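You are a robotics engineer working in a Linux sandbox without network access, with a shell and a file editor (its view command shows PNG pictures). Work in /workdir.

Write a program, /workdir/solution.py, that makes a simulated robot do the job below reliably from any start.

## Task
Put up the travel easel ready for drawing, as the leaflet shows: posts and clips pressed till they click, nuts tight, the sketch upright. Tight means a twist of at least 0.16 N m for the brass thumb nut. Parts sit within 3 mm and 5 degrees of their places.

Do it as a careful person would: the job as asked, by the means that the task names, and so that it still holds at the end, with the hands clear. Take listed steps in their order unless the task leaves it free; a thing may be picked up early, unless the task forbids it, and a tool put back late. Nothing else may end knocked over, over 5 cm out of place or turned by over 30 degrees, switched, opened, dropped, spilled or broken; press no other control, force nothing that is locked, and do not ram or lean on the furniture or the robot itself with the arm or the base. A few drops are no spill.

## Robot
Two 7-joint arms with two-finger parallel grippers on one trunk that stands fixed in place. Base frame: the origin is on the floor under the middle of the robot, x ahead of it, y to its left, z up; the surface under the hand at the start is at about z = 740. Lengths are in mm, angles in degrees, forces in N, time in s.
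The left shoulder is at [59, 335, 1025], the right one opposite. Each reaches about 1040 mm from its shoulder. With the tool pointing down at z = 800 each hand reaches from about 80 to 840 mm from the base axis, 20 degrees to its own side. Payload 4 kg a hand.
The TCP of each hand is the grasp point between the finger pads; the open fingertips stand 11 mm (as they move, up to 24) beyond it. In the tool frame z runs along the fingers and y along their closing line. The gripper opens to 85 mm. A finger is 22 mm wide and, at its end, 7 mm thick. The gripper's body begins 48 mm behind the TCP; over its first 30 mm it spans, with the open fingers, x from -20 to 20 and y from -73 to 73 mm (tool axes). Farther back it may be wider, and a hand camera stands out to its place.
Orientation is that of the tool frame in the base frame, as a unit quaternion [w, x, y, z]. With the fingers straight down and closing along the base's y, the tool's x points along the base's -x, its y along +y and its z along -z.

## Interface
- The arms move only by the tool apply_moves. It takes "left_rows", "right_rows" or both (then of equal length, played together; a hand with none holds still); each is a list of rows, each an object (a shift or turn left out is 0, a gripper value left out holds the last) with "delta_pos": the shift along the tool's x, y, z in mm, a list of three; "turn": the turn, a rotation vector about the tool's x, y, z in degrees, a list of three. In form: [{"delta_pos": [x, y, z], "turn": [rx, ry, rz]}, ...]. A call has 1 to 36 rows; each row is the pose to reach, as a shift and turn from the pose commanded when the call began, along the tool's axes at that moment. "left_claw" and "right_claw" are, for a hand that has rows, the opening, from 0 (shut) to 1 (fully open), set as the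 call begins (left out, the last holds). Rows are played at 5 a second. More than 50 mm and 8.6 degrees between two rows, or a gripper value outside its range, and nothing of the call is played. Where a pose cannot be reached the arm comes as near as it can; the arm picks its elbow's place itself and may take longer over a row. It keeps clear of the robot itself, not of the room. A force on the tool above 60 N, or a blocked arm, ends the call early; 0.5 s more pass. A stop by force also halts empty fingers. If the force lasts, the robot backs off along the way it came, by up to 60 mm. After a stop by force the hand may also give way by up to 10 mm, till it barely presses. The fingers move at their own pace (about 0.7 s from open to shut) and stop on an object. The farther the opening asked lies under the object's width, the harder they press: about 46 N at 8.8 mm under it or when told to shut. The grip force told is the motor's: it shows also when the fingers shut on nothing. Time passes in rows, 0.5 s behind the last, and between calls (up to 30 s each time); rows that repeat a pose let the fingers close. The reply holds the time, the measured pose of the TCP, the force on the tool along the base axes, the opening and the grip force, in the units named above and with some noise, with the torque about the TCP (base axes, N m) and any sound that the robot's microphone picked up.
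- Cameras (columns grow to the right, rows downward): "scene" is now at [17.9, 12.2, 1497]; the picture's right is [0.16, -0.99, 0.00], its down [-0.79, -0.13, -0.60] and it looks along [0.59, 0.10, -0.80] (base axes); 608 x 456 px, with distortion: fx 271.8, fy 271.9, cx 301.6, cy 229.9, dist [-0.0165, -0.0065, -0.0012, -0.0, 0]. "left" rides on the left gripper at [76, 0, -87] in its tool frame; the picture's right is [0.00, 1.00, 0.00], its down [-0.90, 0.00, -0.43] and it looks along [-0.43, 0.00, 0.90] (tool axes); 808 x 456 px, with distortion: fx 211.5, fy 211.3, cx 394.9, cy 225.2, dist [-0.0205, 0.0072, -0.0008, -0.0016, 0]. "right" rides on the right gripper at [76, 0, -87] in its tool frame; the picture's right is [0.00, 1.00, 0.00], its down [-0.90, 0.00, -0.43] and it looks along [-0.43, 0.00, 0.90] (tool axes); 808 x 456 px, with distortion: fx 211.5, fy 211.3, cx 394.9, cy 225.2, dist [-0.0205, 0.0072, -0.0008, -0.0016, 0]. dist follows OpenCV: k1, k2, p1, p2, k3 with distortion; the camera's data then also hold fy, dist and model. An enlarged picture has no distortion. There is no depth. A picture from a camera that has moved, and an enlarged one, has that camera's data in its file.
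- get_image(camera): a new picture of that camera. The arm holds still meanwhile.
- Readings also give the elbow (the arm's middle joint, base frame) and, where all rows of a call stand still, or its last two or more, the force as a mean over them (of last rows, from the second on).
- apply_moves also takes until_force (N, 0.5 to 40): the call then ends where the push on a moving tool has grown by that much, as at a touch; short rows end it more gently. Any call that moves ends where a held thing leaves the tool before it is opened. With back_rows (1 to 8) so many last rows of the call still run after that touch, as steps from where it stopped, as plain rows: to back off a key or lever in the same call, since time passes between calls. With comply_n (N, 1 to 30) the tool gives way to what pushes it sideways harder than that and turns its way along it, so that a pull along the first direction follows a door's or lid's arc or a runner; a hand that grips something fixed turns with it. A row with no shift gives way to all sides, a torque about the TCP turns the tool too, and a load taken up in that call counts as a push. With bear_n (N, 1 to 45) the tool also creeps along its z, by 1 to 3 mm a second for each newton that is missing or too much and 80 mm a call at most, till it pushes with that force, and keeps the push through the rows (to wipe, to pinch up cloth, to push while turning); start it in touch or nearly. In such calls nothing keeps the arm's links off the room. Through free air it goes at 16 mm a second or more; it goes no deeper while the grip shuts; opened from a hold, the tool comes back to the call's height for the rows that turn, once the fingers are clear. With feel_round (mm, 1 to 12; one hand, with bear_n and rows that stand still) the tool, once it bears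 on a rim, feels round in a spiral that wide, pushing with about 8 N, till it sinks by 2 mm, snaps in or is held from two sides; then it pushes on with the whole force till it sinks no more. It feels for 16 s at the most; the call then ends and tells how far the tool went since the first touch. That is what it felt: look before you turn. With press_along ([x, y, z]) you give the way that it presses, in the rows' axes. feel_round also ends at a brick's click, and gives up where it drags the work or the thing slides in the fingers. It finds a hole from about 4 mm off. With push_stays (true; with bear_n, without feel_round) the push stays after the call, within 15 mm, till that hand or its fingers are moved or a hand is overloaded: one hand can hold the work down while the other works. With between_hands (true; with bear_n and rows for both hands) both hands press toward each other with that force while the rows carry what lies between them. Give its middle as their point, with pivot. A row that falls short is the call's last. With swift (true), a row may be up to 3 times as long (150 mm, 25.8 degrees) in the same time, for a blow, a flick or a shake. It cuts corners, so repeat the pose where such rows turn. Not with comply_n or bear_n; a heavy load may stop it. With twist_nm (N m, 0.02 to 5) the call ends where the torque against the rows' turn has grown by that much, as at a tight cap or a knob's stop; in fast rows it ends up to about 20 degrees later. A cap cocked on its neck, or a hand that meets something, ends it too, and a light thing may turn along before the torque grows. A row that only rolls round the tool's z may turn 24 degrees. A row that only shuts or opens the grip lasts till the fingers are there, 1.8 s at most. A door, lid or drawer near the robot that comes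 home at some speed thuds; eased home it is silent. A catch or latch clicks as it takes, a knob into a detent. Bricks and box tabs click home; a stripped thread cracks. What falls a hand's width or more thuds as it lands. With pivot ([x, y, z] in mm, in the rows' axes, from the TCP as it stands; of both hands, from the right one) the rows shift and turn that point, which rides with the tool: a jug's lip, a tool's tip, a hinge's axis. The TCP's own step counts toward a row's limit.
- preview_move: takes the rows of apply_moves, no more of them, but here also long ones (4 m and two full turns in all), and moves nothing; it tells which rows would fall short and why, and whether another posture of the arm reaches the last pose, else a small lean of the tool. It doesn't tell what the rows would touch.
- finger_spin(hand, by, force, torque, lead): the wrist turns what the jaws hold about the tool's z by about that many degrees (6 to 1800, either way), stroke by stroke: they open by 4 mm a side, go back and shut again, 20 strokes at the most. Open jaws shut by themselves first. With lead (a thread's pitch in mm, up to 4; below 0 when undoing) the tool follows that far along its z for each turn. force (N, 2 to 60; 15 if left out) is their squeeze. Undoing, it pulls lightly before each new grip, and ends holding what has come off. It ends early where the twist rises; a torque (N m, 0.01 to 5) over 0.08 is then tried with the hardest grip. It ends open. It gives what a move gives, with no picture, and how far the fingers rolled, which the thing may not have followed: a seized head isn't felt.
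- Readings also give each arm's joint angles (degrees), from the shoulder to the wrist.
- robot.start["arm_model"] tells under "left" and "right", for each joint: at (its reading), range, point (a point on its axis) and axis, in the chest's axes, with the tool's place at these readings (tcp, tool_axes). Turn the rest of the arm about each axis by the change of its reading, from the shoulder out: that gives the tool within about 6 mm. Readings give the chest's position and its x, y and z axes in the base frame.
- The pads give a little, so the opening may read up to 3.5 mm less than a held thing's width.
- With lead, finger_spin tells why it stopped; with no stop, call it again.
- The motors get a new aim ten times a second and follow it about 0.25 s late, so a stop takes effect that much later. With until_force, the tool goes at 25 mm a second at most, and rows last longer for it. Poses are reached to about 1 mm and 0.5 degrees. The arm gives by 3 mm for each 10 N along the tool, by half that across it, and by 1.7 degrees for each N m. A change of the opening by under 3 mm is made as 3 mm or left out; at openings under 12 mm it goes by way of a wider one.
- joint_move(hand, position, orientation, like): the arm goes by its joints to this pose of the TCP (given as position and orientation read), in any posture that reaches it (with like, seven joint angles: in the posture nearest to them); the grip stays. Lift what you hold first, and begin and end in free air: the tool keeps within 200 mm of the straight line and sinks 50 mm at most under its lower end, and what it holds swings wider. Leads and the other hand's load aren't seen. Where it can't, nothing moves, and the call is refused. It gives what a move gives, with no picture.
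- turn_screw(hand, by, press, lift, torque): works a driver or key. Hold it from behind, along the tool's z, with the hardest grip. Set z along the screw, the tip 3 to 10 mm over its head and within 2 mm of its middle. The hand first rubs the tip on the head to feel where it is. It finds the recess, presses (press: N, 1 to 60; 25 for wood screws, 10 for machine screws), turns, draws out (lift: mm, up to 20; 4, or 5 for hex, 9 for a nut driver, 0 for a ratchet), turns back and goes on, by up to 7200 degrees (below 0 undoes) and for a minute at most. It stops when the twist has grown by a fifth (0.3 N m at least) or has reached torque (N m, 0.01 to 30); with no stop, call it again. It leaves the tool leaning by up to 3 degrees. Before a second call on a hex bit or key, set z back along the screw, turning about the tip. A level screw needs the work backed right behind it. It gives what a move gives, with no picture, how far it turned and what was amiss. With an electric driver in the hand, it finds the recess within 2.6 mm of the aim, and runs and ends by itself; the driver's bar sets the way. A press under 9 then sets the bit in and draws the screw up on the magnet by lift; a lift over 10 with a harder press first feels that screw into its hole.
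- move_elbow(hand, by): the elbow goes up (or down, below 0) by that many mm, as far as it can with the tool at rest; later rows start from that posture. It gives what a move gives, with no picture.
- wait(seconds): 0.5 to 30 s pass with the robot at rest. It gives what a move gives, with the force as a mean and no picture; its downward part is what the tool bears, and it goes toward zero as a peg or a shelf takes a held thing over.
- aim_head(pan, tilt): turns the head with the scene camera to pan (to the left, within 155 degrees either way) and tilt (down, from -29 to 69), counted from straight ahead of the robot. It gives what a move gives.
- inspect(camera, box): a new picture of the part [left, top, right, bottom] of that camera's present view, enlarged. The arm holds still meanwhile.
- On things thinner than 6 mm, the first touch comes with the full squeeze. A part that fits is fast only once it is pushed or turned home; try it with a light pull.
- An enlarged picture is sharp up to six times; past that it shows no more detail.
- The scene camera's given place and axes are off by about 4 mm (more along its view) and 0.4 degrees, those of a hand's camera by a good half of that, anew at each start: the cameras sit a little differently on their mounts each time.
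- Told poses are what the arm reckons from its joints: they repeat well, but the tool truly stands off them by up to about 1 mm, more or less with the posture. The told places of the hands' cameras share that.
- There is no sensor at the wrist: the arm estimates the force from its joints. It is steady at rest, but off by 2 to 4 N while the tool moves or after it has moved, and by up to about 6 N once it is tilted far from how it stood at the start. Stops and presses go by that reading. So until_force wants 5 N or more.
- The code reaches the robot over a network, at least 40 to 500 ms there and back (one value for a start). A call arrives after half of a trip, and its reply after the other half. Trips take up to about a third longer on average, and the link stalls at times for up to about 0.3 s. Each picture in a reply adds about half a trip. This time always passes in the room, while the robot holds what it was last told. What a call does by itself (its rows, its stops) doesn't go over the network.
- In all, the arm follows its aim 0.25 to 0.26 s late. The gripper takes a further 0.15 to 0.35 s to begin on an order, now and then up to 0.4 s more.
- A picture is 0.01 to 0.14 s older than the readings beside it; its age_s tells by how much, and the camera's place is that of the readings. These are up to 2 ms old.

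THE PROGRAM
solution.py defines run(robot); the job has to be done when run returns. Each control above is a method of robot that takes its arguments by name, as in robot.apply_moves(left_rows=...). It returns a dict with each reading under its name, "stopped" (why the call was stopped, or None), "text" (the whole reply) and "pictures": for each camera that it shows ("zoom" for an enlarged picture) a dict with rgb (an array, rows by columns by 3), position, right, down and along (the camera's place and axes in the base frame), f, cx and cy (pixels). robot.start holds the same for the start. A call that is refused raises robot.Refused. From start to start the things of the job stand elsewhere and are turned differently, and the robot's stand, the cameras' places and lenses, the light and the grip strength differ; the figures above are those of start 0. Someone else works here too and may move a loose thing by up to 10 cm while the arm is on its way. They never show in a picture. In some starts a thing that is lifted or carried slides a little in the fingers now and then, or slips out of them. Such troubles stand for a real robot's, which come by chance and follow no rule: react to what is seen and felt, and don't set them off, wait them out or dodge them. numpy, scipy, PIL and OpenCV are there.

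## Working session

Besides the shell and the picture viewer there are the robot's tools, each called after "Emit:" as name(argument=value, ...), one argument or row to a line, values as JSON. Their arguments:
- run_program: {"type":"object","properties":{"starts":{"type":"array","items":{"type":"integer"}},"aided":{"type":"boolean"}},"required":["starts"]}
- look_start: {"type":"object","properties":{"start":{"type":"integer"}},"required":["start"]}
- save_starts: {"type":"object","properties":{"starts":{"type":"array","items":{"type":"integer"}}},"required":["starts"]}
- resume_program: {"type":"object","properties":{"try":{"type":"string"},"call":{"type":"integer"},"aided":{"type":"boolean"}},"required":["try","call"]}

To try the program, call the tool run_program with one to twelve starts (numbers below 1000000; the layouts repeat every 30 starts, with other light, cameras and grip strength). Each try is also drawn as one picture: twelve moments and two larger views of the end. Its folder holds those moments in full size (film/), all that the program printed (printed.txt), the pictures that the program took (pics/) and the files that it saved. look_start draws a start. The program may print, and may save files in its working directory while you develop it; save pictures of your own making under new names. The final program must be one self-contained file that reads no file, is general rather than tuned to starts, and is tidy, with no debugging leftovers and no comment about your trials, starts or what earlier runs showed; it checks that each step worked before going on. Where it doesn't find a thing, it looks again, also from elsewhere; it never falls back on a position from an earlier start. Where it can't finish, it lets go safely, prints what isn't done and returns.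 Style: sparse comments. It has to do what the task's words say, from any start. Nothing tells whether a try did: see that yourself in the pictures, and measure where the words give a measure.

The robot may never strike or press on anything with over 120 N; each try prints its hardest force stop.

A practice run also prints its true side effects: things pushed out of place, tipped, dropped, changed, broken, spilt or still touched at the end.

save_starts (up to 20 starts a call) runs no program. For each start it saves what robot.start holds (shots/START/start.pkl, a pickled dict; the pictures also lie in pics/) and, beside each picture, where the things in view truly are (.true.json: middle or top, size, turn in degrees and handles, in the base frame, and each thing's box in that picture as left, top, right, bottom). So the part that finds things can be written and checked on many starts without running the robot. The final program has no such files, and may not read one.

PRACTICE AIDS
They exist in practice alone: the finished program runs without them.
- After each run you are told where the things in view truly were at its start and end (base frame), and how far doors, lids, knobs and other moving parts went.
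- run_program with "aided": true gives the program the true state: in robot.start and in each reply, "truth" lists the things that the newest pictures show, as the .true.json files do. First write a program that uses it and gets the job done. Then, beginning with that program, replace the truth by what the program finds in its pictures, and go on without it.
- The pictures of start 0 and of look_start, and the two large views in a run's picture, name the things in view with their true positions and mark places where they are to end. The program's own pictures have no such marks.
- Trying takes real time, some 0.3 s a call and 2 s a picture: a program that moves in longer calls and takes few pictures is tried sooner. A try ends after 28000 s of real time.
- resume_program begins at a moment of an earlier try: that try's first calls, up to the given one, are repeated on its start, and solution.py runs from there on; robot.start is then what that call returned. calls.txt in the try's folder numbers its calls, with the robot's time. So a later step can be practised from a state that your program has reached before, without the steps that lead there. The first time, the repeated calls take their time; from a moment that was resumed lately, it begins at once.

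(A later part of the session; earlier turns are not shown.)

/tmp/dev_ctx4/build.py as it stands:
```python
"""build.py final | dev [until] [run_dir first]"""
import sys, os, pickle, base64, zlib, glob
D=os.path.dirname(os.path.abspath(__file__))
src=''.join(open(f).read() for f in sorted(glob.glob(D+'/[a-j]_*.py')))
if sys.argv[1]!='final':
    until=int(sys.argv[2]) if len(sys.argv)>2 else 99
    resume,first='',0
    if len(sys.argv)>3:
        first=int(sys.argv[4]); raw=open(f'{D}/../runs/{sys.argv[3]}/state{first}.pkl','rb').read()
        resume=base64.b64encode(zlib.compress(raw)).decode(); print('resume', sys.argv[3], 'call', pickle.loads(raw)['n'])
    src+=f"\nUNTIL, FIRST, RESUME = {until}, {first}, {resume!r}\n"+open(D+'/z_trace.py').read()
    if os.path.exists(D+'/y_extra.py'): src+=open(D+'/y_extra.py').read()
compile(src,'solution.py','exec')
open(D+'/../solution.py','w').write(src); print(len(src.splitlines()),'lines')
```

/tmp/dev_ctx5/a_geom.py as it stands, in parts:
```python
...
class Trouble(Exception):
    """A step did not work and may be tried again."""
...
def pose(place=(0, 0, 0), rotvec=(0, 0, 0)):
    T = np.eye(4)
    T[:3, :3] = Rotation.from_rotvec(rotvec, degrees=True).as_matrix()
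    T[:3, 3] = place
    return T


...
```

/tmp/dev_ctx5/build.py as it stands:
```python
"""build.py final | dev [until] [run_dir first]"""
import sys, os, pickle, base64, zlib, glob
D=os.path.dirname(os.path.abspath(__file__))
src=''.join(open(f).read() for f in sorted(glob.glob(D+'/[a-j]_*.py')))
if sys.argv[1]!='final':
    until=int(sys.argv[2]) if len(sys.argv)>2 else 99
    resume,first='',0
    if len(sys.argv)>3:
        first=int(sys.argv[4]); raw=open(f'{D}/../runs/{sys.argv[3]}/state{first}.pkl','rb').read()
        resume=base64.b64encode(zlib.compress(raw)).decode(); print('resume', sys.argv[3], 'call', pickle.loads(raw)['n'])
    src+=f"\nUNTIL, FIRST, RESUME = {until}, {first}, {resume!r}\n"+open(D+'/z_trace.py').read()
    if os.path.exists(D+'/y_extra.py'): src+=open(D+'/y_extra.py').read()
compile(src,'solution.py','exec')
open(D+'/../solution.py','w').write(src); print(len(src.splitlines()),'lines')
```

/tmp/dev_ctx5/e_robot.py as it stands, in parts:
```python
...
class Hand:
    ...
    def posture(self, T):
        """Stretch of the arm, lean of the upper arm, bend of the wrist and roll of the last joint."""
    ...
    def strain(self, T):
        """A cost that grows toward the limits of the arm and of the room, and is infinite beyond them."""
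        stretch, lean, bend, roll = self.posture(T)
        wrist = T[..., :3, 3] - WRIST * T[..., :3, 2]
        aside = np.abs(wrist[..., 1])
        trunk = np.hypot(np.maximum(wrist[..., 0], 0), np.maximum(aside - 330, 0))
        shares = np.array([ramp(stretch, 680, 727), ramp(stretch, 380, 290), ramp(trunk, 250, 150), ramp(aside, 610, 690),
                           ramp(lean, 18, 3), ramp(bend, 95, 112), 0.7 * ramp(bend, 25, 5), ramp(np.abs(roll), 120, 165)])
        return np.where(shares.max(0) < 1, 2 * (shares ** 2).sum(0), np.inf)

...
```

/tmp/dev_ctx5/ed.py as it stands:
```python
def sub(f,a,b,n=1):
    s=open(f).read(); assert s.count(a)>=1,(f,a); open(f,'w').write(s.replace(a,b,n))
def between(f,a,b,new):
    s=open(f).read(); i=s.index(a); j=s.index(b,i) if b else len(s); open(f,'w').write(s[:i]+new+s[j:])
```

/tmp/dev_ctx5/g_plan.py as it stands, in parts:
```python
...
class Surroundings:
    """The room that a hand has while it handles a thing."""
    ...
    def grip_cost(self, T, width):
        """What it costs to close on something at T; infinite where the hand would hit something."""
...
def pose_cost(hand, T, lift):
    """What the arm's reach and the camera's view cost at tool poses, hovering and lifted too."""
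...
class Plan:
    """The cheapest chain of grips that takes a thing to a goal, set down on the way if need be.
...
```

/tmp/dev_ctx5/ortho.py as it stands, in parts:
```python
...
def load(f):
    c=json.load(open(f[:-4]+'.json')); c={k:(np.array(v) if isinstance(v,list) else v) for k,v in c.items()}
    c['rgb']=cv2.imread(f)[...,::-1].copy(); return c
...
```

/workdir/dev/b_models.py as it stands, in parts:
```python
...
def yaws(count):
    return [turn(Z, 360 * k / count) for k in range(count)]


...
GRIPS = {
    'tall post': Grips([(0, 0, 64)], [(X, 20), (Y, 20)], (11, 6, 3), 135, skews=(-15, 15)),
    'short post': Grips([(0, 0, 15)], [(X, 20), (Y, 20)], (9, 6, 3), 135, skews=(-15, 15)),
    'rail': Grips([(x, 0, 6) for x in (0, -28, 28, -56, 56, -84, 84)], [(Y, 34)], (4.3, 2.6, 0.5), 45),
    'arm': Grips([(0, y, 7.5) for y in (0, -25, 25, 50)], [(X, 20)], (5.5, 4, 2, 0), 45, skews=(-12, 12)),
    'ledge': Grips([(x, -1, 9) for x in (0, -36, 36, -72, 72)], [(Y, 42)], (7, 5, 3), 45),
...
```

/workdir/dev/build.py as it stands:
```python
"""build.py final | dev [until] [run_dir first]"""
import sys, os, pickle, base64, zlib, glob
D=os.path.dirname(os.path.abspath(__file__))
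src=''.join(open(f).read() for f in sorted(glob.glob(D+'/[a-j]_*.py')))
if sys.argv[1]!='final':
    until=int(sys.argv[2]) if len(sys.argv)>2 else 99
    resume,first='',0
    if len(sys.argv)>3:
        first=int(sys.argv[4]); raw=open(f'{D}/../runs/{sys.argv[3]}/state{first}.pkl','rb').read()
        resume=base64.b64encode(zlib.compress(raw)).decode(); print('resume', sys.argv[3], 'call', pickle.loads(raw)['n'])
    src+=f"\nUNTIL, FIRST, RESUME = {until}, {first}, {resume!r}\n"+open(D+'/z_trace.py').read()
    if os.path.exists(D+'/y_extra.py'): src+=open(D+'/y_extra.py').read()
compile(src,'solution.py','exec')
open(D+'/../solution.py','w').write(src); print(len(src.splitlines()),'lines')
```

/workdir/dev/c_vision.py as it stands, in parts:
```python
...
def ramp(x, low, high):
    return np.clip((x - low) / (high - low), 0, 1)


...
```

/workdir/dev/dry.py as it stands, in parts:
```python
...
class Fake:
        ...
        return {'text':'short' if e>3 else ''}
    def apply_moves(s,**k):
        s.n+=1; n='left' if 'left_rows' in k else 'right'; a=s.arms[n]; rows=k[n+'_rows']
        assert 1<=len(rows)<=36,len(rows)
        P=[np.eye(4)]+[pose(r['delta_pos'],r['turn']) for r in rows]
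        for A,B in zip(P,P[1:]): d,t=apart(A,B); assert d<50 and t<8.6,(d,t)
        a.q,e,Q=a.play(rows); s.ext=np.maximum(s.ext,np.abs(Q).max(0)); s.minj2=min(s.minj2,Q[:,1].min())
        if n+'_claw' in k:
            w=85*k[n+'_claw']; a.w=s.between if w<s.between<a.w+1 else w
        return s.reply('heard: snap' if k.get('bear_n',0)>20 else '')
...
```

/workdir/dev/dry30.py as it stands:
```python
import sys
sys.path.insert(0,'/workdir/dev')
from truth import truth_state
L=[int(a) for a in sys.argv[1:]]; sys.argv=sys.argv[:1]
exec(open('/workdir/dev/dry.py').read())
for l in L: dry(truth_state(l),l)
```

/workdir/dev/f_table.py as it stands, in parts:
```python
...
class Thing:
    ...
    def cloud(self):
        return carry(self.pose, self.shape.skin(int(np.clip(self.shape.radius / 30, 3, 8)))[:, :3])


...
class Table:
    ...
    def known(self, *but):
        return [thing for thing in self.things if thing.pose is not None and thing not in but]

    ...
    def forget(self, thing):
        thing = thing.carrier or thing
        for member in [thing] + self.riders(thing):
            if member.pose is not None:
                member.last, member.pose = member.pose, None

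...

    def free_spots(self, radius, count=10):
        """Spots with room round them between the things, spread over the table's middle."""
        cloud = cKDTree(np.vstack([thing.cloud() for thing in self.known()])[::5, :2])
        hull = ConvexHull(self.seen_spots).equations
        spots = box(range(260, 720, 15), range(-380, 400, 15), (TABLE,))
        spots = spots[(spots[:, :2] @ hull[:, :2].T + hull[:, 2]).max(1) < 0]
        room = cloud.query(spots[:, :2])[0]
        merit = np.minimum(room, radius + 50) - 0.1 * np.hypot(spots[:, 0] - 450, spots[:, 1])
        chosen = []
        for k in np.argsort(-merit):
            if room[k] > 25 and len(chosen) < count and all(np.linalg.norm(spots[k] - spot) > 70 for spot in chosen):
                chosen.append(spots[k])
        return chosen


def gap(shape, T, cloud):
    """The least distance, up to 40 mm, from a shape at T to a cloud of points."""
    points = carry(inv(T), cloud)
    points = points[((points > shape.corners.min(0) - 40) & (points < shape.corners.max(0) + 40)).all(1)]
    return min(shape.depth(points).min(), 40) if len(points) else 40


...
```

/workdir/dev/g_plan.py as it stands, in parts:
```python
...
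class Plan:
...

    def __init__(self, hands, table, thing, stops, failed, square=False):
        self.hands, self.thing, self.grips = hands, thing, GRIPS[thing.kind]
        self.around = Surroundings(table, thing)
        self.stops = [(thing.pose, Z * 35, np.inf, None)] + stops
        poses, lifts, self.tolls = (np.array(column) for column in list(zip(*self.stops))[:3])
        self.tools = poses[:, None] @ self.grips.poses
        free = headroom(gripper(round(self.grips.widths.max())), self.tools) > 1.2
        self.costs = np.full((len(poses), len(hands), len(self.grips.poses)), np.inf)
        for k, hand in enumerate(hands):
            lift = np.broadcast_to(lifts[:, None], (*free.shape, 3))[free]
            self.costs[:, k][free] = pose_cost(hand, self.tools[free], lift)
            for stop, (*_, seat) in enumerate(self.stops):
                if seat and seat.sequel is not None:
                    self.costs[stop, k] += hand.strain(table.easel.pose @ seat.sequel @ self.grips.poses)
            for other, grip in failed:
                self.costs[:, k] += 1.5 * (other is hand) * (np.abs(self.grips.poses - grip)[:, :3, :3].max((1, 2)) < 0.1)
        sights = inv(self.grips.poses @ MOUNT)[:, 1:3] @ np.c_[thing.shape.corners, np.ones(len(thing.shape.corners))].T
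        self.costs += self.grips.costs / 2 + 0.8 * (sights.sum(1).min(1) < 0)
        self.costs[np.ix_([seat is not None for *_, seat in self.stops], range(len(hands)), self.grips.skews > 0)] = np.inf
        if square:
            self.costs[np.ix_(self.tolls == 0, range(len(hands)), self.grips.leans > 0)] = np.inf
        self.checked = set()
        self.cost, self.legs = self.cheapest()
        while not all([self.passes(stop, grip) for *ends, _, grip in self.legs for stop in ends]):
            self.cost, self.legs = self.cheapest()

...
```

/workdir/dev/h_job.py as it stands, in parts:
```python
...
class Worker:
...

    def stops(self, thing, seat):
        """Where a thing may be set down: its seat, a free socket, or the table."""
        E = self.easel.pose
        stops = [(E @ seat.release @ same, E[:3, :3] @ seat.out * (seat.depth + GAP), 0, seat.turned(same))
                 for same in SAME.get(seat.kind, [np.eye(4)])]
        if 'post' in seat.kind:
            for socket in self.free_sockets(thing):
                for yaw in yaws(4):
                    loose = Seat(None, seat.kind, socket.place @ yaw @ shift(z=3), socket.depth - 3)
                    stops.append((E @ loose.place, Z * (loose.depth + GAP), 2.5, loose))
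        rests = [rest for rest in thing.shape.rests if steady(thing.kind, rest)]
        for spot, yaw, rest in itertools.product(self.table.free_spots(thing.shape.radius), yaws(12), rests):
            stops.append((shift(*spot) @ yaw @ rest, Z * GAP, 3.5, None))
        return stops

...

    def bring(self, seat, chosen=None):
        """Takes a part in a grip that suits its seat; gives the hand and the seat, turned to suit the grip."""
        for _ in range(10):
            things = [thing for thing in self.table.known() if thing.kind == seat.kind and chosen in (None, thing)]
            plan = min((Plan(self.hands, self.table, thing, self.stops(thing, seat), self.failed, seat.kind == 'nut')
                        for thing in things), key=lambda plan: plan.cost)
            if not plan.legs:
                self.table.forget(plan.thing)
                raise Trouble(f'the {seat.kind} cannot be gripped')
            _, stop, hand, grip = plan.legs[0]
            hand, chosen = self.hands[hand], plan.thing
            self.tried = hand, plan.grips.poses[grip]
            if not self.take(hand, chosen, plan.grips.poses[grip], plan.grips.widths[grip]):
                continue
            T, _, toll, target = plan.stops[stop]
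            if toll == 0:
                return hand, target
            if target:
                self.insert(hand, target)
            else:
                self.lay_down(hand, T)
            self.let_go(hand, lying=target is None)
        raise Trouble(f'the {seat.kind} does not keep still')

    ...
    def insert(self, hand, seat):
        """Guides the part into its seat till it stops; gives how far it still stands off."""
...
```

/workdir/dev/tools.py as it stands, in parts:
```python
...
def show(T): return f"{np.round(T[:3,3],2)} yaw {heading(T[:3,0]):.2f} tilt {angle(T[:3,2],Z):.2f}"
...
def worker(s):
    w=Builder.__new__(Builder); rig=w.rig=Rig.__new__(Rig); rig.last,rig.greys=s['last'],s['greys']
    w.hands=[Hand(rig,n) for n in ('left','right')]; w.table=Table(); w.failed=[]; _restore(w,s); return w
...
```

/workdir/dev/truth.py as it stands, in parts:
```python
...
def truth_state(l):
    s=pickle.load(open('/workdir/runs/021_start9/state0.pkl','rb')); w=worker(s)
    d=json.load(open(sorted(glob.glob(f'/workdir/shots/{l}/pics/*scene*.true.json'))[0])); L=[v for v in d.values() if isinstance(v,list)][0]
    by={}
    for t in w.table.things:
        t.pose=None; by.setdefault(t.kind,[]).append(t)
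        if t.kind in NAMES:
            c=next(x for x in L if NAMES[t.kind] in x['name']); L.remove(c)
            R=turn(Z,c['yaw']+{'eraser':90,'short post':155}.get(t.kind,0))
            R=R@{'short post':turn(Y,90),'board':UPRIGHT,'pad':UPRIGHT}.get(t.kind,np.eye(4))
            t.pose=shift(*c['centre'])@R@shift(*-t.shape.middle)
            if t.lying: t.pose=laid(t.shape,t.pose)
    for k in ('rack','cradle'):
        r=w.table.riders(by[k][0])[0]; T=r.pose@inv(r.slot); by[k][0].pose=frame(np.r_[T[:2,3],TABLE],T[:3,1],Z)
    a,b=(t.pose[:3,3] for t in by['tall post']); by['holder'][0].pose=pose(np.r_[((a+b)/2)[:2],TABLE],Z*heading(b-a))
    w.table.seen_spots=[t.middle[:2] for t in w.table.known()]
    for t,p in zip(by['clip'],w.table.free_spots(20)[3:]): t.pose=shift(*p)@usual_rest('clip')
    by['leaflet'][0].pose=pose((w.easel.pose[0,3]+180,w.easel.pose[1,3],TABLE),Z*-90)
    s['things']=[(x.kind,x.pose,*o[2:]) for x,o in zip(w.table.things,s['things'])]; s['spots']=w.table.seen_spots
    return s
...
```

```bash
cd /workdir/dev && n=$(grep -n "stopped short" ../runs/022_start15/log.txt | head -1 | cut -d: -f1); sed -n "$((n-9)),$((n+14))p" ../runs/022_start15/log.txt | sed "s/apply_moves //; s/'//g" | cut -c1-330; for r in 022_start25 022_start2 022_start19 022_start15; do echo $r; grep "  check the" ../runs/$r/log.txt | sed 's/ *check the //; s/\[.*\]//; s/ off//' | tr '\n' ';'; echo; grep -B0 "heard" ../runs/$r/log.txt | sed "s/.*bear_n': \([0-9.]*\).*heard/\1/" | cut -c1-40 | tr '\n' ';'; echo; done
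```

```text
   #265 {right_rows: 9, until_force: 8} t572 p[329.8,309.3,856.1] F[-0.5,-1.9,4.7] w24.1 g39.6 j[74,59,-10,51,36,69,-31]
     feel left 2.8
   #266 finger_spin {hand: right, by: 1800, lead: 1, torque: 0.22} t635 p[331.4,310.4,855.4] F[0.2,-1.4,2.0] w35.6 g0.1 j[90,61,35,52,-7,65,-171] | fingers rolled: 880.0 / strokes: 6
   #267 finger_spin {hand: right, by: 1800, lead: 1, torque: 0.22} t705 p[332.0,309.8,852.4] F[0.1,-0.2,-1.4] w35.6 g0.0 j[92,61,38,54,-9,62,-171] | fingers rolled: 900.0 / strokes: 6
   #268 finger_spin {hand: right, by: 1800, lead: 1, torque: 0.22} t753 p[332.5,309.0,851.5] F[1.3,-2.9,-0.2] w35.6 g0.0 j[80,58,6,54,23,64,-32] STOP the twist at the wrist rose to the torque asked for | fingers rolled: 372.0 / strokes: 5 / stopped: the twist at the wrist rose to the torque asked for
> let_go right
   #269 {right_rows: 1, right_claw: 0.54} t755 p[332.5,309.0,851.5] F[1.3,-2.8,-0.1] w45.6 g0.0 j[80,58,6,54,23,64,-32]
   #270 {right_rows: 6} t757 p[306.6,308.8,904.2] F[2.0,-0.1,0.2] w45.6 g0.1 j[82,54,5,52,22,70,-32] | right hand out of reach, approached as far as the arm can: row 5 (row 5: the arm would meet the other arm; short by 11.0 mm and 0.0 degrees)
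   #271 {right_rows: 3} t758 p[306.9,308.7,904.0] F[1.9,-0.1,0.3] w45.6 g0.0 j[82,54,5,52,22,70,-32] | right hand out of reach, approached as far as the arm can: row 1 (row 1: the arm would meet the other arm; short by 6.0 mm and 0.0 degrees)
! let_go: the right hand stopped short: None
> check the left nut
   #272 preview_move {right_rows: 7}
   #273 {right_rows: 8, right_claw: 1.0} t760 p[340.6,321.9,913.4] F[0.8,-0.7,1.3] w85.1 g0.0 j[57,54,-19,50,10,64,20]
> measure_easel  
     fits 0.89/0.95 0.90/0.94 0.49/0.96 0.89/0.95 0.91/0.95 0.50/0.96
     easel [417.9 193.7 740.2] r[  0.  -0. -90.]
     fits 0.89/0.95 0.90/0.94 0.49/0.96 0.89/0.95 0.91/0.95 0.50/0.96 0.95/0.97
     check the left nut off 0.9 [ 0.2  0.8 -0.4 -0.   0.1 -0. ] 0.95 0.97
=== step 9 the right nut call 274 real 765
> put the right nut
> find_lost 
> survey 
> send_home right
   #275 preview_move {right_rows: 30}
022_start25
left tall post 0.4  0.98 0.99;right tall post 0.2  0.95 0.99;left short post 0.4  0.97 0.99;right short post 0.4  0.95 0.99;rail 0.5  0.94 0.99;left arm 0.5  0.95 0.95;right arm 0.3  1.0 0.57;ledge 1.2  0.93 0.91;left nut 1.0  0.99 0.96;right nut 1.3  0.95 0.93;board 1.0  0.88 0.93;pad 0.4  1.0 0.79;left clip 1.2  0.96 0.87;
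17.8: snap;--;22.9: snap;--;18.4: snap;--;23.7: snap;--;23.11: snap;
022_start2
left tall post 0.8  0.97 0.99;right tall post 0.5  0.95 0.99;left short post 0.4  0.98 0.99;right short post 0.3  0.95 0.96;rail 0.5  1.0 0.99;left arm 0.6  0.96 0.96;right arm 0.6  1.0 0.95;ledge 1.4  0.95 1.0;left nut 1.0  0.91 0.98;right nut 1.1  0.93 0.96;board 0.6  0.74 1.0;pad 1.8  0.96 0.69;pad 1.0  0.99 0.88;left clip 1.5  0.98 0.98;right clip 1.0  0.98 0.97;eraser 0.4  1.0 0.63;bottle 0.8  0.92 0.52;pencil 0.7  0.95 0.93;
16.8: snap;--;23.0: snap;--;17.5: snap;--;9.6: snap / stopped in row 6 (right hand;--;29.96: snap;--;22.52: snap;
022_start19
left tall post 0.6  0.93 1.0;right tall post 0.6  0.95 0.98;left short post 0.6  0.86 0.98;right short post 0.6  0.94 0.99;rail 0.5  0.98 0.98;left arm 0.2  0.9 0.91;right arm 1.0  0.93 0.93;ledge 1.4  0.96 0.86;left nut 0.4  0.91 0.96;right nut 0.6  0.92 0.21;board 1.3  0.76 0.94;pad 0.5  0.98 0.69;left clip 2.2  0.93 0.92;right clip 1.1  0.94 0.92;eraser 0.7  0.97 0.86;bottle 0.3  0.94 0.58;pencil 0.4  0.88 0.86;
22.1: snap;--;16.0: snap;--;15.7: snap;--;16.5: snap;--;22.89: snap;--;27.07: snap;
022_start15
left tall post 0.4  0.92 1.0;right tall post 0.3  0.96 0.99;left short post 0.3  0.99 0.99;right short post 0.5  0.95 0.99;rail 0.3  1.0 0.98;left arm 0.4  0.97 0.93;right arm 0.2  0.99 0.92;ledge 0.8  1.0 0.98;left nut 0.9  0.95 0.97;right nut 0.9  0.95 0.96;board 0.6  0.87 0.97;pad 1.3  0.98 0.81;left clip 0.9  0.97 0.9;right clip 1.7  1.0 0.82;eraser 0.6  1.0 0.91;bottle 0.1  0.92 0.54;pencil 0.8  0.91 0.68;
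18.0: snap;--;17.6: snap;--;23.8: snap;--;28.5: snap;--;20.59: snap;--;20.91: snap;
```

```bash
cd /workdir/dev && python3 - <<'E'
import sys; sys.path.insert(0,'/workdir/dev')
from ed import *
sub('e_robot.py','''        trunk = np.hypot(np.maximum(wrist[..., 0], 0), np.maximum(aside - 330, 0))
''','''        trunk = np.hypot(np.maximum(wrist[..., 0], 0), np.maximum(aside - 330, 0))
        trunk -= 60 * ramp(-self.side * wrist[..., 1], 100, 250)
''')
E
python3 dry30.py 15 27 && python3 build.py dev
```

```text
the ledge: the ledge cannot be gripped
the ledge: the ledge cannot be gripped
the ledge: the ledge cannot be gripped
the ledge: the ledge cannot be gripped
the ledge: the ledge cannot be gripped
the ledge: the ledge cannot be gripped
the ledge: the ledge cannot be gripped
the ledge: the ledge cannot be gripped
15 0 0 9' 9' 1 1 5' infX | j [ 68  70  47 136 107  83 141] minJ2 13 jm 1 short 0 17s 
27 0 0 5' 7' 2 0 0 4 1 3 2 0 2 5' 4' 0 0 | j [ 74  88  65 137 102 103 135] minJ2 8 jm 3 short 0 18s 
1991 lines
```

```bash
cd /workdir/dev && grep "plan ledge" ../runs/022_start15/log.txt; cat > /tmp/q10.py <<'E'
import sys; sys.path.insert(0,'/workdir/dev')
from truth import *
for name,s in (('truth',truth_state(15)),('real',pickle.load(open('/workdir/runs/022_start15/state7.pkl','rb')))):
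    w=worker(s); kind='ledge'
    th=[t for t in w.table.known() if t.kind==kind][0]
    print(name,show(th.pose),[(o.kind,round(float(g),1)) for o in w.table.known(th) if (g:=gap(th.shape,th.pose,o.cloud()))<40])
    ar=Surroundings(w.table,th); G=GRIPS[kind]
    c=np.array([ar.grip_cost(th.pose@T,wd) for T,wd in zip(G.poses,G.widths)])
    for h in w.hands:
        pc=pose_cost(h,th.pose@G.poses,Z*35)
        print('  ',h.name,'finite room',np.isfinite(c).sum(),'reach',np.isfinite(pc).sum(),'both',np.isfinite(c+pc).sum(),len(c),np.sort(c+pc)[:4])
        k=np.argmin(c+pc); print('     ',(th.pose@G.poses[k])[:3,3],(th.pose@G.poses[k])[:3,2],np.array(h.posture(th.pose@G.poses[k])))
E
python3 /tmp/q10.py
```

```text
   plan ledge at [331. 466. 740.] cost 8.8 0.3s [(0, 55, 'L', 0, 2.4, 0.9), (55, 1, 'R', 0, 0.4, 1.5)]
   plan ledge at [620. -51. 740.] cost 1.9 0.0s [(0, 1, 'R', 0, 0.4, 1.5)]
truth [331.02 466.   740.  ] yaw -179.00 tilt 0.00 [('rack', 33.9), ('rail', 30.5)]
   left finite room 62 reach 69 both 15 210 [0.3  0.31 0.52 1.05]
      [300.03 466.46 767.76] [-0.26 -0.   -0.97] [350.07  36.08  32.9   12.33]
   right finite room 62 reach 0 both 0 210 [inf inf inf inf]
      [341.9  467.19 759.91] [-0.71 -0.01 -0.71] [950.91  92.77 110.45 -63.52]
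real [330.86 465.95 740.  ] yaw -178.43 tilt 0.00 [('rack', 34.2)]
   left finite room 60 reach 69 both 15 210 [0.29 0.3  0.88 1.05]
      [299.87 466.1  767.76] [-0.26 -0.01 -0.97] [350.21  36.11  32.93  12.03]
   right finite room 60 reach 0 both 0 210 [inf inf inf inf]
      [341.73 467.25 759.91] [-0.71 -0.02 -0.71] [952.74  92.77 110.77 -63.11]
```

```bash
cd /workdir/dev && python3 - <<'E'
import sys; sys.path.insert(0,'/workdir/dev')
from ed import *
between('e_robot.py','''        trunk -= 60''','''        return np.where(shares''','''        other = np.hypot(wrist[..., 0] - 120, wrist[..., 1] + self.shoulder[1])
        shares = np.array([ramp(stretch, 680, 727), ramp(stretch, 380, 290), ramp(lean, 18, 3), ramp(bend, 95, 112),
                           0.7 * ramp(bend, 25, 5), ramp(np.abs(roll), 120, 165),
                           ramp(trunk, 260, 125), ramp(aside, 610, 690), 0.9 * ramp(other, 200, 90)])
''')
E
python3 dry30.py 15 27 && python3 build.py dev
```

```text
the ledge: the ledge cannot be gripped
the ledge: the ledge cannot be gripped
the ledge: the ledge cannot be gripped
the ledge: the ledge cannot be gripped
the ledge: the ledge cannot be gripped
the ledge: the ledge cannot be gripped
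the ledge: the ledge cannot be gripped
the ledge: the ledge cannot be gripped
15 0 0 9' 9' 1 1 3 infX | j [ 93  70  47 136 107  83 141] minJ2 13 jm 1 short 0 15s 
27 0 0 5' 7' 2 0 0 4 1 3 2 0 2 5' 4' 0 0 | j [ 74  88  65 137 102 103 135] minJ2 8 jm 3 short 0 19s 
1992 lines
```

```bash
cd /workdir/dev && python3 - <<'E'
import sys; sys.path.insert(0,'/workdir/dev')
from ed import *
f='h_job.py'
sub(f,"def stops(self, thing, seat):","def stops(self, thing, seat, spacing):")
sub(f,'''        for spot, yaw, rest in itertools.product(self.table.free_spots(thing.shape.radius), yaws(12), rests):
''','''        spots = self.table.free_spots(thing.shape.radius, spacing, 50000 // spacing ** 2)
        for spot, yaw, rest in itertools.product(spots, yaws(12), rests):
''')
between(f,'''    def bring(self''','''            _, stop, hand, grip = plan.legs[0]''','''    def plan(self, things, seat):
        """The best plan for any of the things; the table is searched more closely for room if need be."""
        for spacing in (70, 35):
            plan = min((Plan(self.hands, self.table, thing, self.stops(thing, seat, spacing), self.failed)
                        for thing in things), key=lambda plan: plan.cost)
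            if plan.legs:
                return plan
        self.table.forget(plan.thing)
        raise Trouble(f'the {seat.kind} cannot be gripped')

    def bring(self, seat, chosen=None):
        """Takes a part in a grip that suits its seat; gives the hand and the seat, turned to suit the grip."""
        for _ in range(10):
            plan = self.plan([chosen] if chosen else [thing for thing in self.table.known() if thing.kind == seat.kind], seat)
''')
f='f_table.py'
sub(f,"def free_spots(self, radius, count=10):","def free_spots(self, radius, spacing, count):")
sub(f,"np.linalg.norm(spots[k] - spot) > 70 for","np.linalg.norm(spots[k] - spot) > spacing for")
f='g_plan.py'
sub(f,"stops, failed, square=False):","stops, failed):")
sub(f,"        if square:","        if thing.kind == 'nut':")
sub('truth.py',"free_spots(20)[3:]","free_spots(20,70,10)[3:]")
E
python3 dry30.py 15; python3 dry.py 022_start15 022_start19
```

```text
the right clip: the clip cannot be gripped
the right clip: the clip cannot be gripped
the right clip: the clip cannot be gripped
the right clip: the clip cannot be gripped
the right clip: the clip cannot be gripped
the right clip: the clip cannot be gripped
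the right clip: the clip cannot be gripped
the right clip: the clip cannot be gripped
15 0 0 9' 9' 1 1 3 inf' 3 1 2 0 4' infX | j [ 93  75  47 136 107  98 141] minJ2 13 jm 2 short 0 36s 
the right nut: the nut is not to be seen
the right nut: the nut is not to be seen
the right nut: the nut is not to be seen
the right nut: the nut is not to be seen
the right nut: the nut is not to be seen
the right nut: the nut is not to be seen
the right nut: the nut is not to be seen
the right nut: the nut is not to be seen
022_start15 0 0 5 8' 1 1 3 9' 3 -1X | j [ 99  73  66 133 109 104 142] minJ2 6 jm 14 short 0 17s ['nut']
the bottle: the bottle is not to be seen
the bottle: the bottle is not to be seen
the bottle: the bottle is not to be seen
the bottle: the bottle is not to be seen
the bottle: the bottle is not to be seen
the bottle: the bottle is not to be seen
the bottle: the bottle is not to be seen
the bottle: the bottle is not to be seen
022_start19 0 0 4 8' 2 0 0 4 2 4' 2 0 4 5' 0 -1X | j [105  81  63 133 104 108 126] minJ2 9 jm 5 short 0 25s ['bottle']
```

```bash
cd /workdir/dev && python3 build.py dev
```

```text
1998 lines
```

Emit:
run_program(
  starts=[55,3,4,5,6,7,8,10],
)

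```text
start 55: the program ran to its end; ended at 2111 s after 895 calls; force stops 1, the hardest at 76 N; side effects: none; picture: runs/023_start55/film.png
truly, at the start (base frame, mm): travel easel base middle [415.0, 103.0, 751.0], turned -88.0 degrees; easel cross rail middle [401.0, 341.0, 746.0], turned 5.0 degrees; sloping easel arm middle [241.0, -169.0, 762.0], turned -16.0 degrees; sloping easel arm middle [398.0, -146.0, 762.0], turned -91.0 degrees; easel ledge middle [377.0, 424.0, 752.0], turned 1.0 degrees; notched plywood board middle [405.0, 559.0, 824.0], turned -4.0 degrees; spiral drawing pad middle [400.0, 505.0, 820.0], turned -4.0 degrees; green drafting pencil middle [270.0, 149.0, 756.0], turned -92.0 degrees; blue gum eraser middle [664.0, -60.0, 753.0], turned -99.0 degrees; sealed sepia bottle middle [484.0, -304.0, 776.0], turned 89.0 degrees; short easel post middle [522.0, -93.0, 750.0], turned 24.0 degrees; short easel post middle [579.0, -192.0, 750.0], turned -112.0 degrees; tall easel post middle [384.0, -224.0, 804.0], turned 6.0 degrees; tall easel post middle [432.0, -219.0, 804.0], turned -84.0 degrees; brass thumb nut middle [220.0, 87.0, 746.0], turned 111.0 degrees; brass thumb nut middle [551.0, 48.0, 746.0], turned -162.0 degrees
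truly, at the end (base frame, mm): travel easel base middle [393.0, 109.0, 751.0], turned -89.0 degrees; easel cross rail middle [461.0, 146.0, 798.0], turned -89.0 degrees; sloping easel arm middle [387.0, 30.0, 845.0], turned -89.0 degrees; sloping easel arm middle [384.0, 260.0, 845.0], turned -89.0 degrees; easel ledge middle [318.0, 144.0, 820.0], turned -89.0 degrees; notched plywood board middle [413.0, 144.0, 850.0], turned -89.0 degrees; spiral drawing pad middle [405.0, 144.0, 859.0], turned -89.0 degrees; green drafting pencil middle [270.0, 149.0, 756.0], turned -92.0 degrees; blue gum eraser middle [380.0, -32.0, 763.0], turned -179.0 degrees; sealed sepia bottle middle [329.0, -32.0, 784.0], turned 51.0 degrees; short easel post middle [323.0, 259.0, 774.0], turned -89.0 degrees; short easel post middle [326.0, 29.0, 774.0], turned -89.0 degrees; tall easel post middle [459.0, 261.0, 806.0], turned -89.0 degrees; tall easel post middle [462.0, 31.0, 806.0], turned -89.0 degrees; brass thumb nut middle [316.0, 29.0, 832.0], turned 16.0 degrees; brass thumb nut middle [312.0, 258.0, 832.0], turned 127.0 degrees
the left clip: it is not in its place
the left clip: the clip did not come between the fingers
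the left clip: the easel is not where it was
the right clip: the clip cannot be gripped
the right clip: the right hand stopped short: stopped in row 3 (right hand): the force on the tool passed its limit at 76 N (the readings are from after the stop); the commanded pose is now the measured one
the right clip: it is not in its place
the right clip: the easel is not where it was
the pencil: the pencil cannot be gripped
the pencil: the pencil cannot be gripped
the pencil: the pencil cannot be gripped
the pencil: the pencil cannot be gripped
the pencil: the pencil cannot be gripped
the pencil: the pencil cannot be gripped
the pencil: the pencil cannot be gripped
the pencil: the pencil cannot be gripped
Not done: the pencil.
on easel: 16, calls 895, real 2250 s

start 3: the program ran to its end; ended at 1138 s after 446 calls; force stops 0; side effects: none; picture: runs/023_start3/film.png
truly, at the start (base frame, mm): travel easel base middle [563.0, 67.0, 751.0], turned -88.0 degrees; easel cross rail middle [584.0, 269.0, 746.0], turned 1.0 degrees; sloping easel arm middle [379.0, 116.0, 762.0], turned 1.0 degrees; sloping easel arm middle [595.0, -212.0, 762.0], turned -90.0 degrees; easel ledge middle [589.0, 361.0, 752.0], turned -11.0 degrees; notched plywood board middle [681.0, 506.0, 824.0], turned -2.0 degrees; spiral drawing pad middle [678.0, 452.0, 820.0], turned -2.0 degrees; green drafting pencil middle [434.0, 35.0, 756.0], turned -93.0 degrees; blue gum eraser middle [431.0, -117.0, 753.0], turned 64.0 degrees; sealed sepia bottle middle [715.0, -10.0, 776.0], turned -14.0 degrees; short easel post middle [707.0, -333.0, 750.0], turned -4.0 degrees; short easel post middle [651.0, -410.0, 750.0], turned -69.0 degrees; tall easel post middle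 [521.0, -262.0, 804.0], turned 0.0 degrees; tall easel post middle [569.0, -262.0, 804.0], turned -90.0 degrees; brass thumb nut middle [383.0, -271.0, 746.0], turned 165.0 degrees; brass thumb nut middle [621.0, -164.0, 746.0], turned 117.0 degrees
truly, at the end (base frame, mm): travel easel base middle [558.0, 69.0, 751.0], turned -87.0 degrees; easel cross rail middle [624.0, 109.0, 798.0], turned -87.0 degrees; sloping easel arm middle [543.0, 220.0, 845.0], turned -87.0 degrees; sloping easel arm middle [556.0, -10.0, 845.0], turned -87.0 degrees; easel ledge middle [481.0, 101.0, 820.0], turned -87.0 degrees; notched plywood board middle [577.0, 107.0, 850.0], turned -87.0 degrees; spiral drawing pad middle [568.0, 106.0, 859.0], turned -87.0 degrees; green drafting pencil middle [467.0, 100.0, 824.0], turned -87.0 degrees; blue gum eraser middle [551.0, -73.0, 763.0], turned 3.0 degrees; sealed sepia bottle middle [500.0, -75.0, 784.0], turned 36.0 degrees; short easel post middle [495.0, -14.0, 774.0], turned -87.0 degrees; short easel post middle [482.0, 216.0, 774.0], turned -87.0 degrees; tall easel post middle [618.0, 224.0, 806.0], turned -87.0 degrees; tall easel post middle [631.0, -6.0, 806.0], turned -87.0 degrees; brass thumb nut middle [485.0, -14.0, 832.0], turned -150.0 degrees; brass thumb nut middle [472.0, 215.0, 832.0], turned 32.0 degrees
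The easel is ready.
on easel: 17, calls 446, real 1340 s

start 4: the program ran to its end; ended at 1408 s after 510 calls; force stops 0; side effects: none; picture: runs/023_start4/film.png
truly, at the start (base frame, mm): travel easel base middle [421.0, -29.0, 751.0], turned -93.0 degrees; easel cross rail middle [361.0, 178.0, 746.0], turned -2.0 degrees; sloping easel arm middle [402.0, -244.0, 762.0], turned -81.0 degrees; sloping easel arm middle [428.0, -302.0, 762.0], turned -90.0 degrees; easel ledge middle [412.0, 246.0, 752.0], turned -3.0 degrees; notched plywood board middle [455.0, 390.0, 824.0], turned 18.0 degrees; spiral drawing pad middle [471.0, 338.0, 820.0], turned 18.0 degrees; green drafting pencil middle [269.0, 52.0, 756.0], turned -100.0 degrees; blue gum eraser middle [254.0, -240.0, 753.0], turned 159.0 degrees; sealed sepia bottle middle [267.0, -308.0, 776.0], turned -114.0 degrees; short easel post middle [592.0, -248.0, 750.0], turned -51.0 degrees; short easel post middle [518.0, -485.0, 750.0], turned 122.0 degrees; tall easel post middle [393.0, -364.0, 804.0], turned 3.0 degrees; tall easel post middle [441.0, -362.0, 804.0], turned -87.0 degrees; brass thumb nut middle [237.0, -121.0, 746.0], turned 118.0 degrees; brass thumb nut middle [341.0, -487.0, 746.0], turned 147.0 degrees
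truly, at the end (base frame, mm): travel easel base middle [412.0, -28.0, 751.0], turned -93.0 degrees; easel cross rail middle [482.0, 5.0, 798.0], turned -93.0 degrees; sloping easel arm middle [402.0, -106.0, 845.0], turned -93.0 degrees; sloping easel arm middle [412.0, 123.0, 845.0], turned -92.0 degrees; easel ledge middle [339.0, 11.0, 820.0], turned -93.0 degrees; notched plywood board middle [435.0, 7.0, 850.0], turned -93.0 degrees; spiral drawing pad middle [426.0, 9.0, 859.0], turned -93.0 degrees; green drafting pencil middle [324.0, 8.0, 824.0], turned -93.0 degrees; blue gum eraser middle [391.0, -169.0, 763.0], turned 177.0 degrees; sealed sepia bottle middle [340.0, -166.0, 784.0], turned -87.0 degrees; short easel post middle [351.0, 126.0, 774.0], turned -92.0 degrees; short easel post middle [341.0, -104.0, 774.0], turned -93.0 degrees; tall easel post middle [477.0, -110.0, 806.0], turned -93.0 degrees; tall easel post middle [487.0, 120.0, 806.0], turned -93.0 degrees; brass thumb nut middle [330.0, -103.0, 832.0], turned 16.0 degrees; brass thumb nut middle [341.0, 126.0, 832.0], turned 59.0 degrees
the left clip: it is not fast
The easel is ready.
on easel: 17, calls 510, real 1564 s

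start 5: the program ran to its end; ended at 1608 s after 561 calls; force stops 0; side effects: none; picture: runs/023_start5/film.png
truly, at the start (base frame, mm): travel easel base middle [461.0, 125.0, 751.0], turned -90.0 degrees; easel cross rail middle [435.0, 341.0, 746.0], turned 4.0 degrees; sloping easel arm middle [425.0, -347.0, 762.0], turned 102.0 degrees; sloping easel arm middle [464.0, -161.0, 762.0], turned -91.0 degrees; easel ledge middle [528.0, 433.0, 752.0], turned 7.0 degrees; notched plywood board middle [420.0, 573.0, 824.0], turned 7.0 degrees; spiral drawing pad middle [425.0, 519.0, 820.0], turned 7.0 degrees; green drafting pencil middle [331.0, 168.0, 756.0], turned -93.0 degrees; blue gum eraser middle [344.0, -129.0, 753.0], turned 88.0 degrees; sealed sepia bottle middle [622.0, 134.0, 776.0], turned 129.0 degrees; short easel post middle [274.0, 56.0, 750.0], turned 113.0 degrees; short easel post middle [531.0, -93.0, 750.0], turned -90.0 degrees; tall easel post middle [499.0, -211.0, 804.0], turned -1.0 degrees; tall easel post middle [547.0, -212.0, 804.0], turned -91.0 degrees; brass thumb nut middle [635.0, -140.0, 746.0], turned -81.0 degrees; brass thumb nut middle [476.0, -268.0, 746.0], turned 95.0 degrees
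truly, at the end (base frame, mm): travel easel base middle [452.0, 127.0, 751.0], turned -89.0 degrees; easel cross rail middle [520.0, 164.0, 798.0], turned -89.0 degrees; sloping easel arm middle [442.0, 277.0, 845.0], turned -89.0 degrees; sloping easel arm middle [447.0, 47.0, 845.0], turned -89.0 degrees; easel ledge middle [376.0, 161.0, 820.0], turned -89.0 degrees; notched plywood board middle [472.0, 162.0, 850.0], turned -89.0 degrees; spiral drawing pad middle [463.0, 163.0, 859.0], turned -89.0 degrees; green drafting pencil middle [362.0, 159.0, 824.0], turned -89.0 degrees; blue gum eraser middle [439.0, -14.0, 763.0], turned 1.0 degrees; sealed sepia bottle middle [389.0, -16.0, 784.0], turned 58.0 degrees; short easel post middle [381.0, 276.0, 774.0], turned -88.0 degrees; short easel post middle [385.0, 46.0, 774.0], turned -89.0 degrees; tall easel post middle [517.0, 279.0, 806.0], turned -89.0 degrees; tall easel post middle [521.0, 49.0, 806.0], turned -89.0 degrees; brass thumb nut middle [371.0, 276.0, 832.0], turned -78.0 degrees; brass thumb nut middle [375.0, 46.0, 832.0], turned -179.0 degrees
the right clip: the easel is not where it was
the eraser: the eraser slipped out
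The easel is ready.
on easel: 17, calls 561, real 1651 s

start 6: the program ran to its end; ended at 1320 s after 452 calls; force stops 0; side effects: none; picture: runs/023_start6/film.png
truly, at the start (base frame, mm): travel easel base middle [472.0, 44.0, 751.0], turned -96.0 degrees; easel cross rail middle [465.0, 262.0, 746.0], turned -2.0 degrees; sloping easel arm middle [381.0, -469.0, 762.0], turned -76.0 degrees; sloping easel arm middle [512.0, -179.0, 762.0], turned -92.0 degrees; easel ledge middle [469.0, 332.0, 752.0], turned 0.0 degrees; notched plywood board middle [429.0, 473.0, 824.0], turned 14.0 degrees; spiral drawing pad middle [441.0, 420.0, 820.0], turned 14.0 degrees; green drafting pencil middle [300.0, 80.0, 756.0], turned -96.0 degrees; blue gum eraser middle [314.0, -248.0, 753.0], turned 88.0 degrees; sealed sepia bottle middle [680.0, -232.0, 776.0], turned -153.0 degrees; short easel post middle [608.0, -368.0, 750.0], turned -101.0 degrees; short easel post middle [624.0, -92.0, 750.0], turned -137.0 degrees; tall easel post middle [461.0, -270.0, 804.0], turned -5.0 degrees; tall easel post middle [509.0, -275.0, 804.0], turned -95.0 degrees; brass thumb nut middle [331.0, -57.0, 746.0], turned -127.0 degrees; brass thumb nut middle [261.0, -57.0, 746.0], turned 59.0 degrees
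truly, at the end (base frame, mm): travel easel base middle [467.0, 45.0, 751.0], turned -94.0 degrees; easel cross rail middle [538.0, 75.0, 798.0], turned -94.0 degrees; sloping easel arm middle [454.0, -33.0, 845.0], turned -94.0 degrees; sloping easel arm middle [472.0, 196.0, 845.0], turned -94.0 degrees; easel ledge middle [396.0, 86.0, 820.0], turned -94.0 degrees; notched plywood board middle [491.0, 78.0, 850.0], turned -94.0 degrees; spiral drawing pad middle [482.0, 80.0, 859.0], turned -94.0 degrees; green drafting pencil middle [381.0, 84.0, 824.0], turned -94.0 degrees; blue gum eraser middle [441.0, -95.0, 763.0], turned 175.0 degrees; sealed sepia bottle middle [390.0, -90.0, 784.0], turned -159.0 degrees; short easel post middle [393.0, -28.0, 774.0], turned -95.0 degrees; short easel post middle [411.0, 201.0, 774.0], turned -94.0 degrees; tall easel post middle [547.0, 190.0, 806.0], turned -95.0 degrees; tall easel post middle [529.0, -39.0, 806.0], turned -94.0 degrees; brass thumb nut middle [401.0, 202.0, 832.0], turned -146.0 degrees; brass thumb nut middle [383.0, -28.0, 832.0], turned -43.0 degrees
The easel is ready.
on easel: 17, calls 452, real 1499 s

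start 7: the program ran to its end; ended at 1379 s after 505 calls; force stops 0; side effects: none; picture: runs/023_start7/film.png
truly, at the start (base frame, mm): travel easel base middle [521.0, -5.0, 751.0], turned -88.0 degrees; easel cross rail middle [513.0, 221.0, 746.0], turned 7.0 degrees; sloping easel arm middle [540.0, -209.0, 762.0], turned -90.0 degrees; sloping easel arm middle [530.0, -253.0, 762.0], turned -88.0 degrees; easel ledge middle [543.0, 293.0, 752.0], turned -1.0 degrees; notched plywood board middle [504.0, 461.0, 824.0], turned -22.0 degrees; spiral drawing pad middle [482.0, 411.0, 820.0], turned -22.0 degrees; green drafting pencil middle [346.0, -18.0, 756.0], turned -100.0 degrees; blue gum eraser middle [381.0, -246.0, 753.0], turned 134.0 degrees; sealed sepia bottle middle [708.0, -420.0, 776.0], turned 12.0 degrees; short easel post middle [785.0, -236.0, 750.0], turned 175.0 degrees; short easel post middle [654.0, -108.0, 750.0], turned -143.0 degrees; tall easel post middle [506.0, -336.0, 804.0], turned 1.0 degrees; tall easel post middle [554.0, -336.0, 804.0], turned -89.0 degrees; brass thumb nut middle [391.0, -404.0, 746.0], turned -95.0 degrees; brass thumb nut middle [557.0, -433.0, 746.0], turned 54.0 degrees
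truly, at the end (base frame, mm): travel easel base middle [510.0, -4.0, 751.0], turned -87.0 degrees; easel cross rail middle [576.0, 36.0, 798.0], turned 93.0 degrees; sloping easel arm middle [507.0, -83.0, 845.0], turned -87.0 degrees; sloping easel arm middle [494.0, 147.0, 845.0], turned -87.0 degrees; easel ledge middle [433.0, 28.0, 820.0], turned -87.0 degrees; notched plywood board middle [529.0, 33.0, 850.0], turned -87.0 degrees; spiral drawing pad middle [520.0, 33.0, 859.0], turned -87.0 degrees; green drafting pencil middle [346.0, -18.0, 756.0], turned -100.0 degrees; blue gum eraser middle [381.0, -246.0, 753.0], turned 134.0 degrees; sealed sepia bottle middle [708.0, -420.0, 776.0], turned 12.0 degrees; short easel post middle [446.0, -86.0, 774.0], turned -87.0 degrees; short easel post middle [433.0, 143.0, 774.0], turned -87.0 degrees; tall easel post middle [569.0, 151.0, 806.0], turned -87.0 degrees; tall easel post middle [582.0, -79.0, 806.0], turned -87.0 degrees; brass thumb nut middle [436.0, -87.0, 832.0], turned -102.0 degrees; brass thumb nut middle [423.0, 143.0, 832.0], turned 28.0 degrees
the right clip: the clip slipped out
the right clip: it is not in its place
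the right clip: the clip is not where it was
the right clip: the clip cannot be gripped
the right clip: the clip cannot be gripped
the right clip: the clip cannot be gripped
the right clip: the clip cannot be gripped
the right clip: the clip cannot be gripped
Not done: the right clip, the eraser, the bottle, the pencil.
on easel: 13, calls 505, real 1536 s

start 8: the program ran to its end; ended at 1281 s after 496 calls; force stops 0; side effects: none; picture: runs/023_start8/film.png
truly, at the start (base frame, mm): travel easel base middle [464.0, 109.0, 751.0], turned -90.0 degrees; easel cross rail middle [498.0, 318.0, 746.0], turned 2.0 degrees; sloping easel arm middle [500.0, -103.0, 762.0], turned -96.0 degrees; sloping easel arm middle [478.0, -152.0, 762.0], turned -90.0 degrees; easel ledge middle [426.0, 380.0, 752.0], turned 0.0 degrees; notched plywood board middle [512.0, 541.0, 824.0], turned -11.0 degrees; spiral drawing pad middle [501.0, 488.0, 820.0], turned -11.0 degrees; green drafting pencil middle [319.0, 4.0, 756.0], turned -89.0 degrees; blue gum eraser middle [308.0, -231.0, 753.0], turned 112.0 degrees; sealed sepia bottle middle [526.0, -268.0, 776.0], turned -69.0 degrees; short easel post middle [627.0, -341.0, 750.0], turned 88.0 degrees; short easel post middle [602.0, -41.0, 750.0], turned 30.0 degrees; tall easel post middle [510.0, -207.0, 804.0], turned 4.0 degrees; tall easel post middle [558.0, -204.0, 804.0], turned -86.0 degrees; brass thumb nut middle [368.0, -309.0, 746.0], turned -159.0 degrees; brass thumb nut middle [282.0, -134.0, 746.0], turned -41.0 degrees
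truly, at the end (base frame, mm): travel easel base middle [459.0, 111.0, 751.0], turned -89.0 degrees; easel cross rail middle [527.0, 147.0, 798.0], turned -89.0 degrees; sloping easel arm middle [450.0, 262.0, 845.0], turned -89.0 degrees; sloping easel arm middle [454.0, 32.0, 845.0], turned -89.0 degrees; easel ledge middle [384.0, 145.0, 820.0], turned -89.0 degrees; notched plywood board middle [480.0, 147.0, 850.0], turned -89.0 degrees; spiral drawing pad middle [471.0, 147.0, 859.0], turned -89.0 degrees; green drafting pencil middle [369.0, 143.0, 824.0], turned -89.0 degrees; blue gum eraser middle [447.0, -31.0, 763.0], turned -179.0 degrees; sealed sepia bottle middle [395.0, -31.0, 784.0], turned -18.0 degrees; short easel post middle [389.0, 260.0, 774.0], turned -89.0 degrees; short easel post middle [393.0, 30.0, 774.0], turned -89.0 degrees; tall easel post middle [525.0, 263.0, 806.0], turned -89.0 degrees; tall easel post middle [529.0, 33.0, 806.0], turned -89.0 degrees; brass thumb nut middle [379.0, 260.0, 832.0], turned 102.0 degrees; brass thumb nut middle [383.0, 30.0, 832.0], turned -106.0 degrees
the left clip: the easel is not where it was
The easel is ready.
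on easel: 17, calls 496, real 1441 s

start 10: the program ran to its end; ended at 1500 s after 538 calls; force stops 0; side effects: none; picture: runs/023_start10/film.png
truly, at the start (base frame, mm): travel easel base middle [575.0, 58.0, 751.0], turned -98.0 degrees; easel cross rail middle [520.0, 275.0, 746.0], turned 0.0 degrees; sloping easel arm middle [472.0, -155.0, 762.0], turned -83.0 degrees; sloping easel arm middle [528.0, -202.0, 762.0], turned -90.0 degrees; easel ledge middle [566.0, 334.0, 752.0], turned 0.0 degrees; notched plywood board middle [467.0, 495.0, 824.0], turned 11.0 degrees; spiral drawing pad middle [476.0, 442.0, 820.0], turned 11.0 degrees; green drafting pencil middle [374.0, 155.0, 756.0], turned -79.0 degrees; blue gum eraser middle [713.0, -340.0, 753.0], turned 79.0 degrees; sealed sepia bottle middle [335.0, -218.0, 776.0], turned 140.0 degrees; short easel post middle [595.0, -331.0, 750.0], turned -150.0 degrees; short easel post middle [393.0, -268.0, 750.0], turned 12.0 degrees; tall easel post middle [517.0, -256.0, 804.0], turned -1.0 degrees; tall easel post middle [565.0, -257.0, 804.0], turned -91.0 degrees; brass thumb nut middle [698.0, -174.0, 746.0], turned -13.0 degrees; brass thumb nut middle [328.0, -330.0, 746.0], turned -77.0 degrees
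truly, at the end (base frame, mm): travel easel base middle [568.0, 63.0, 751.0], turned -97.0 degrees; easel cross rail middle [640.0, 89.0, 798.0], turned 83.0 degrees; sloping easel arm middle [580.0, 214.0, 845.0], turned -97.0 degrees; sloping easel arm middle [551.0, -15.0, 845.0], turned -97.0 degrees; easel ledge middle [498.0, 108.0, 820.0], turned -97.0 degrees; notched plywood board middle [593.0, 95.0, 850.0], turned -97.0 degrees; spiral drawing pad middle [585.0, 98.0, 859.0], turned -97.0 degrees; green drafting pencil middle [483.0, 110.0, 824.0], turned -97.0 degrees; blue gum eraser middle [535.0, -76.0, 763.0], turned 173.0 degrees; sealed sepia bottle middle [485.0, -69.0, 784.0], turned -106.0 degrees; short easel post middle [519.0, 221.0, 774.0], turned -97.0 degrees; short easel post middle [491.0, -7.0, 774.0], turned -97.0 degrees; tall easel post middle [654.0, 204.0, 806.0], turned -97.0 degrees; tall easel post middle [626.0, -24.0, 806.0], turned -97.0 degrees; brass thumb nut middle [509.0, 222.0, 832.0], turned -74.0 degrees; brass thumb nut middle [481.0, -6.0, 832.0], turned 53.0 degrees
the right arm: the arm slipped out
the eraser: the eraser slipped out
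The easel is ready.
on easel: 17, calls 538, real 1578 s
```

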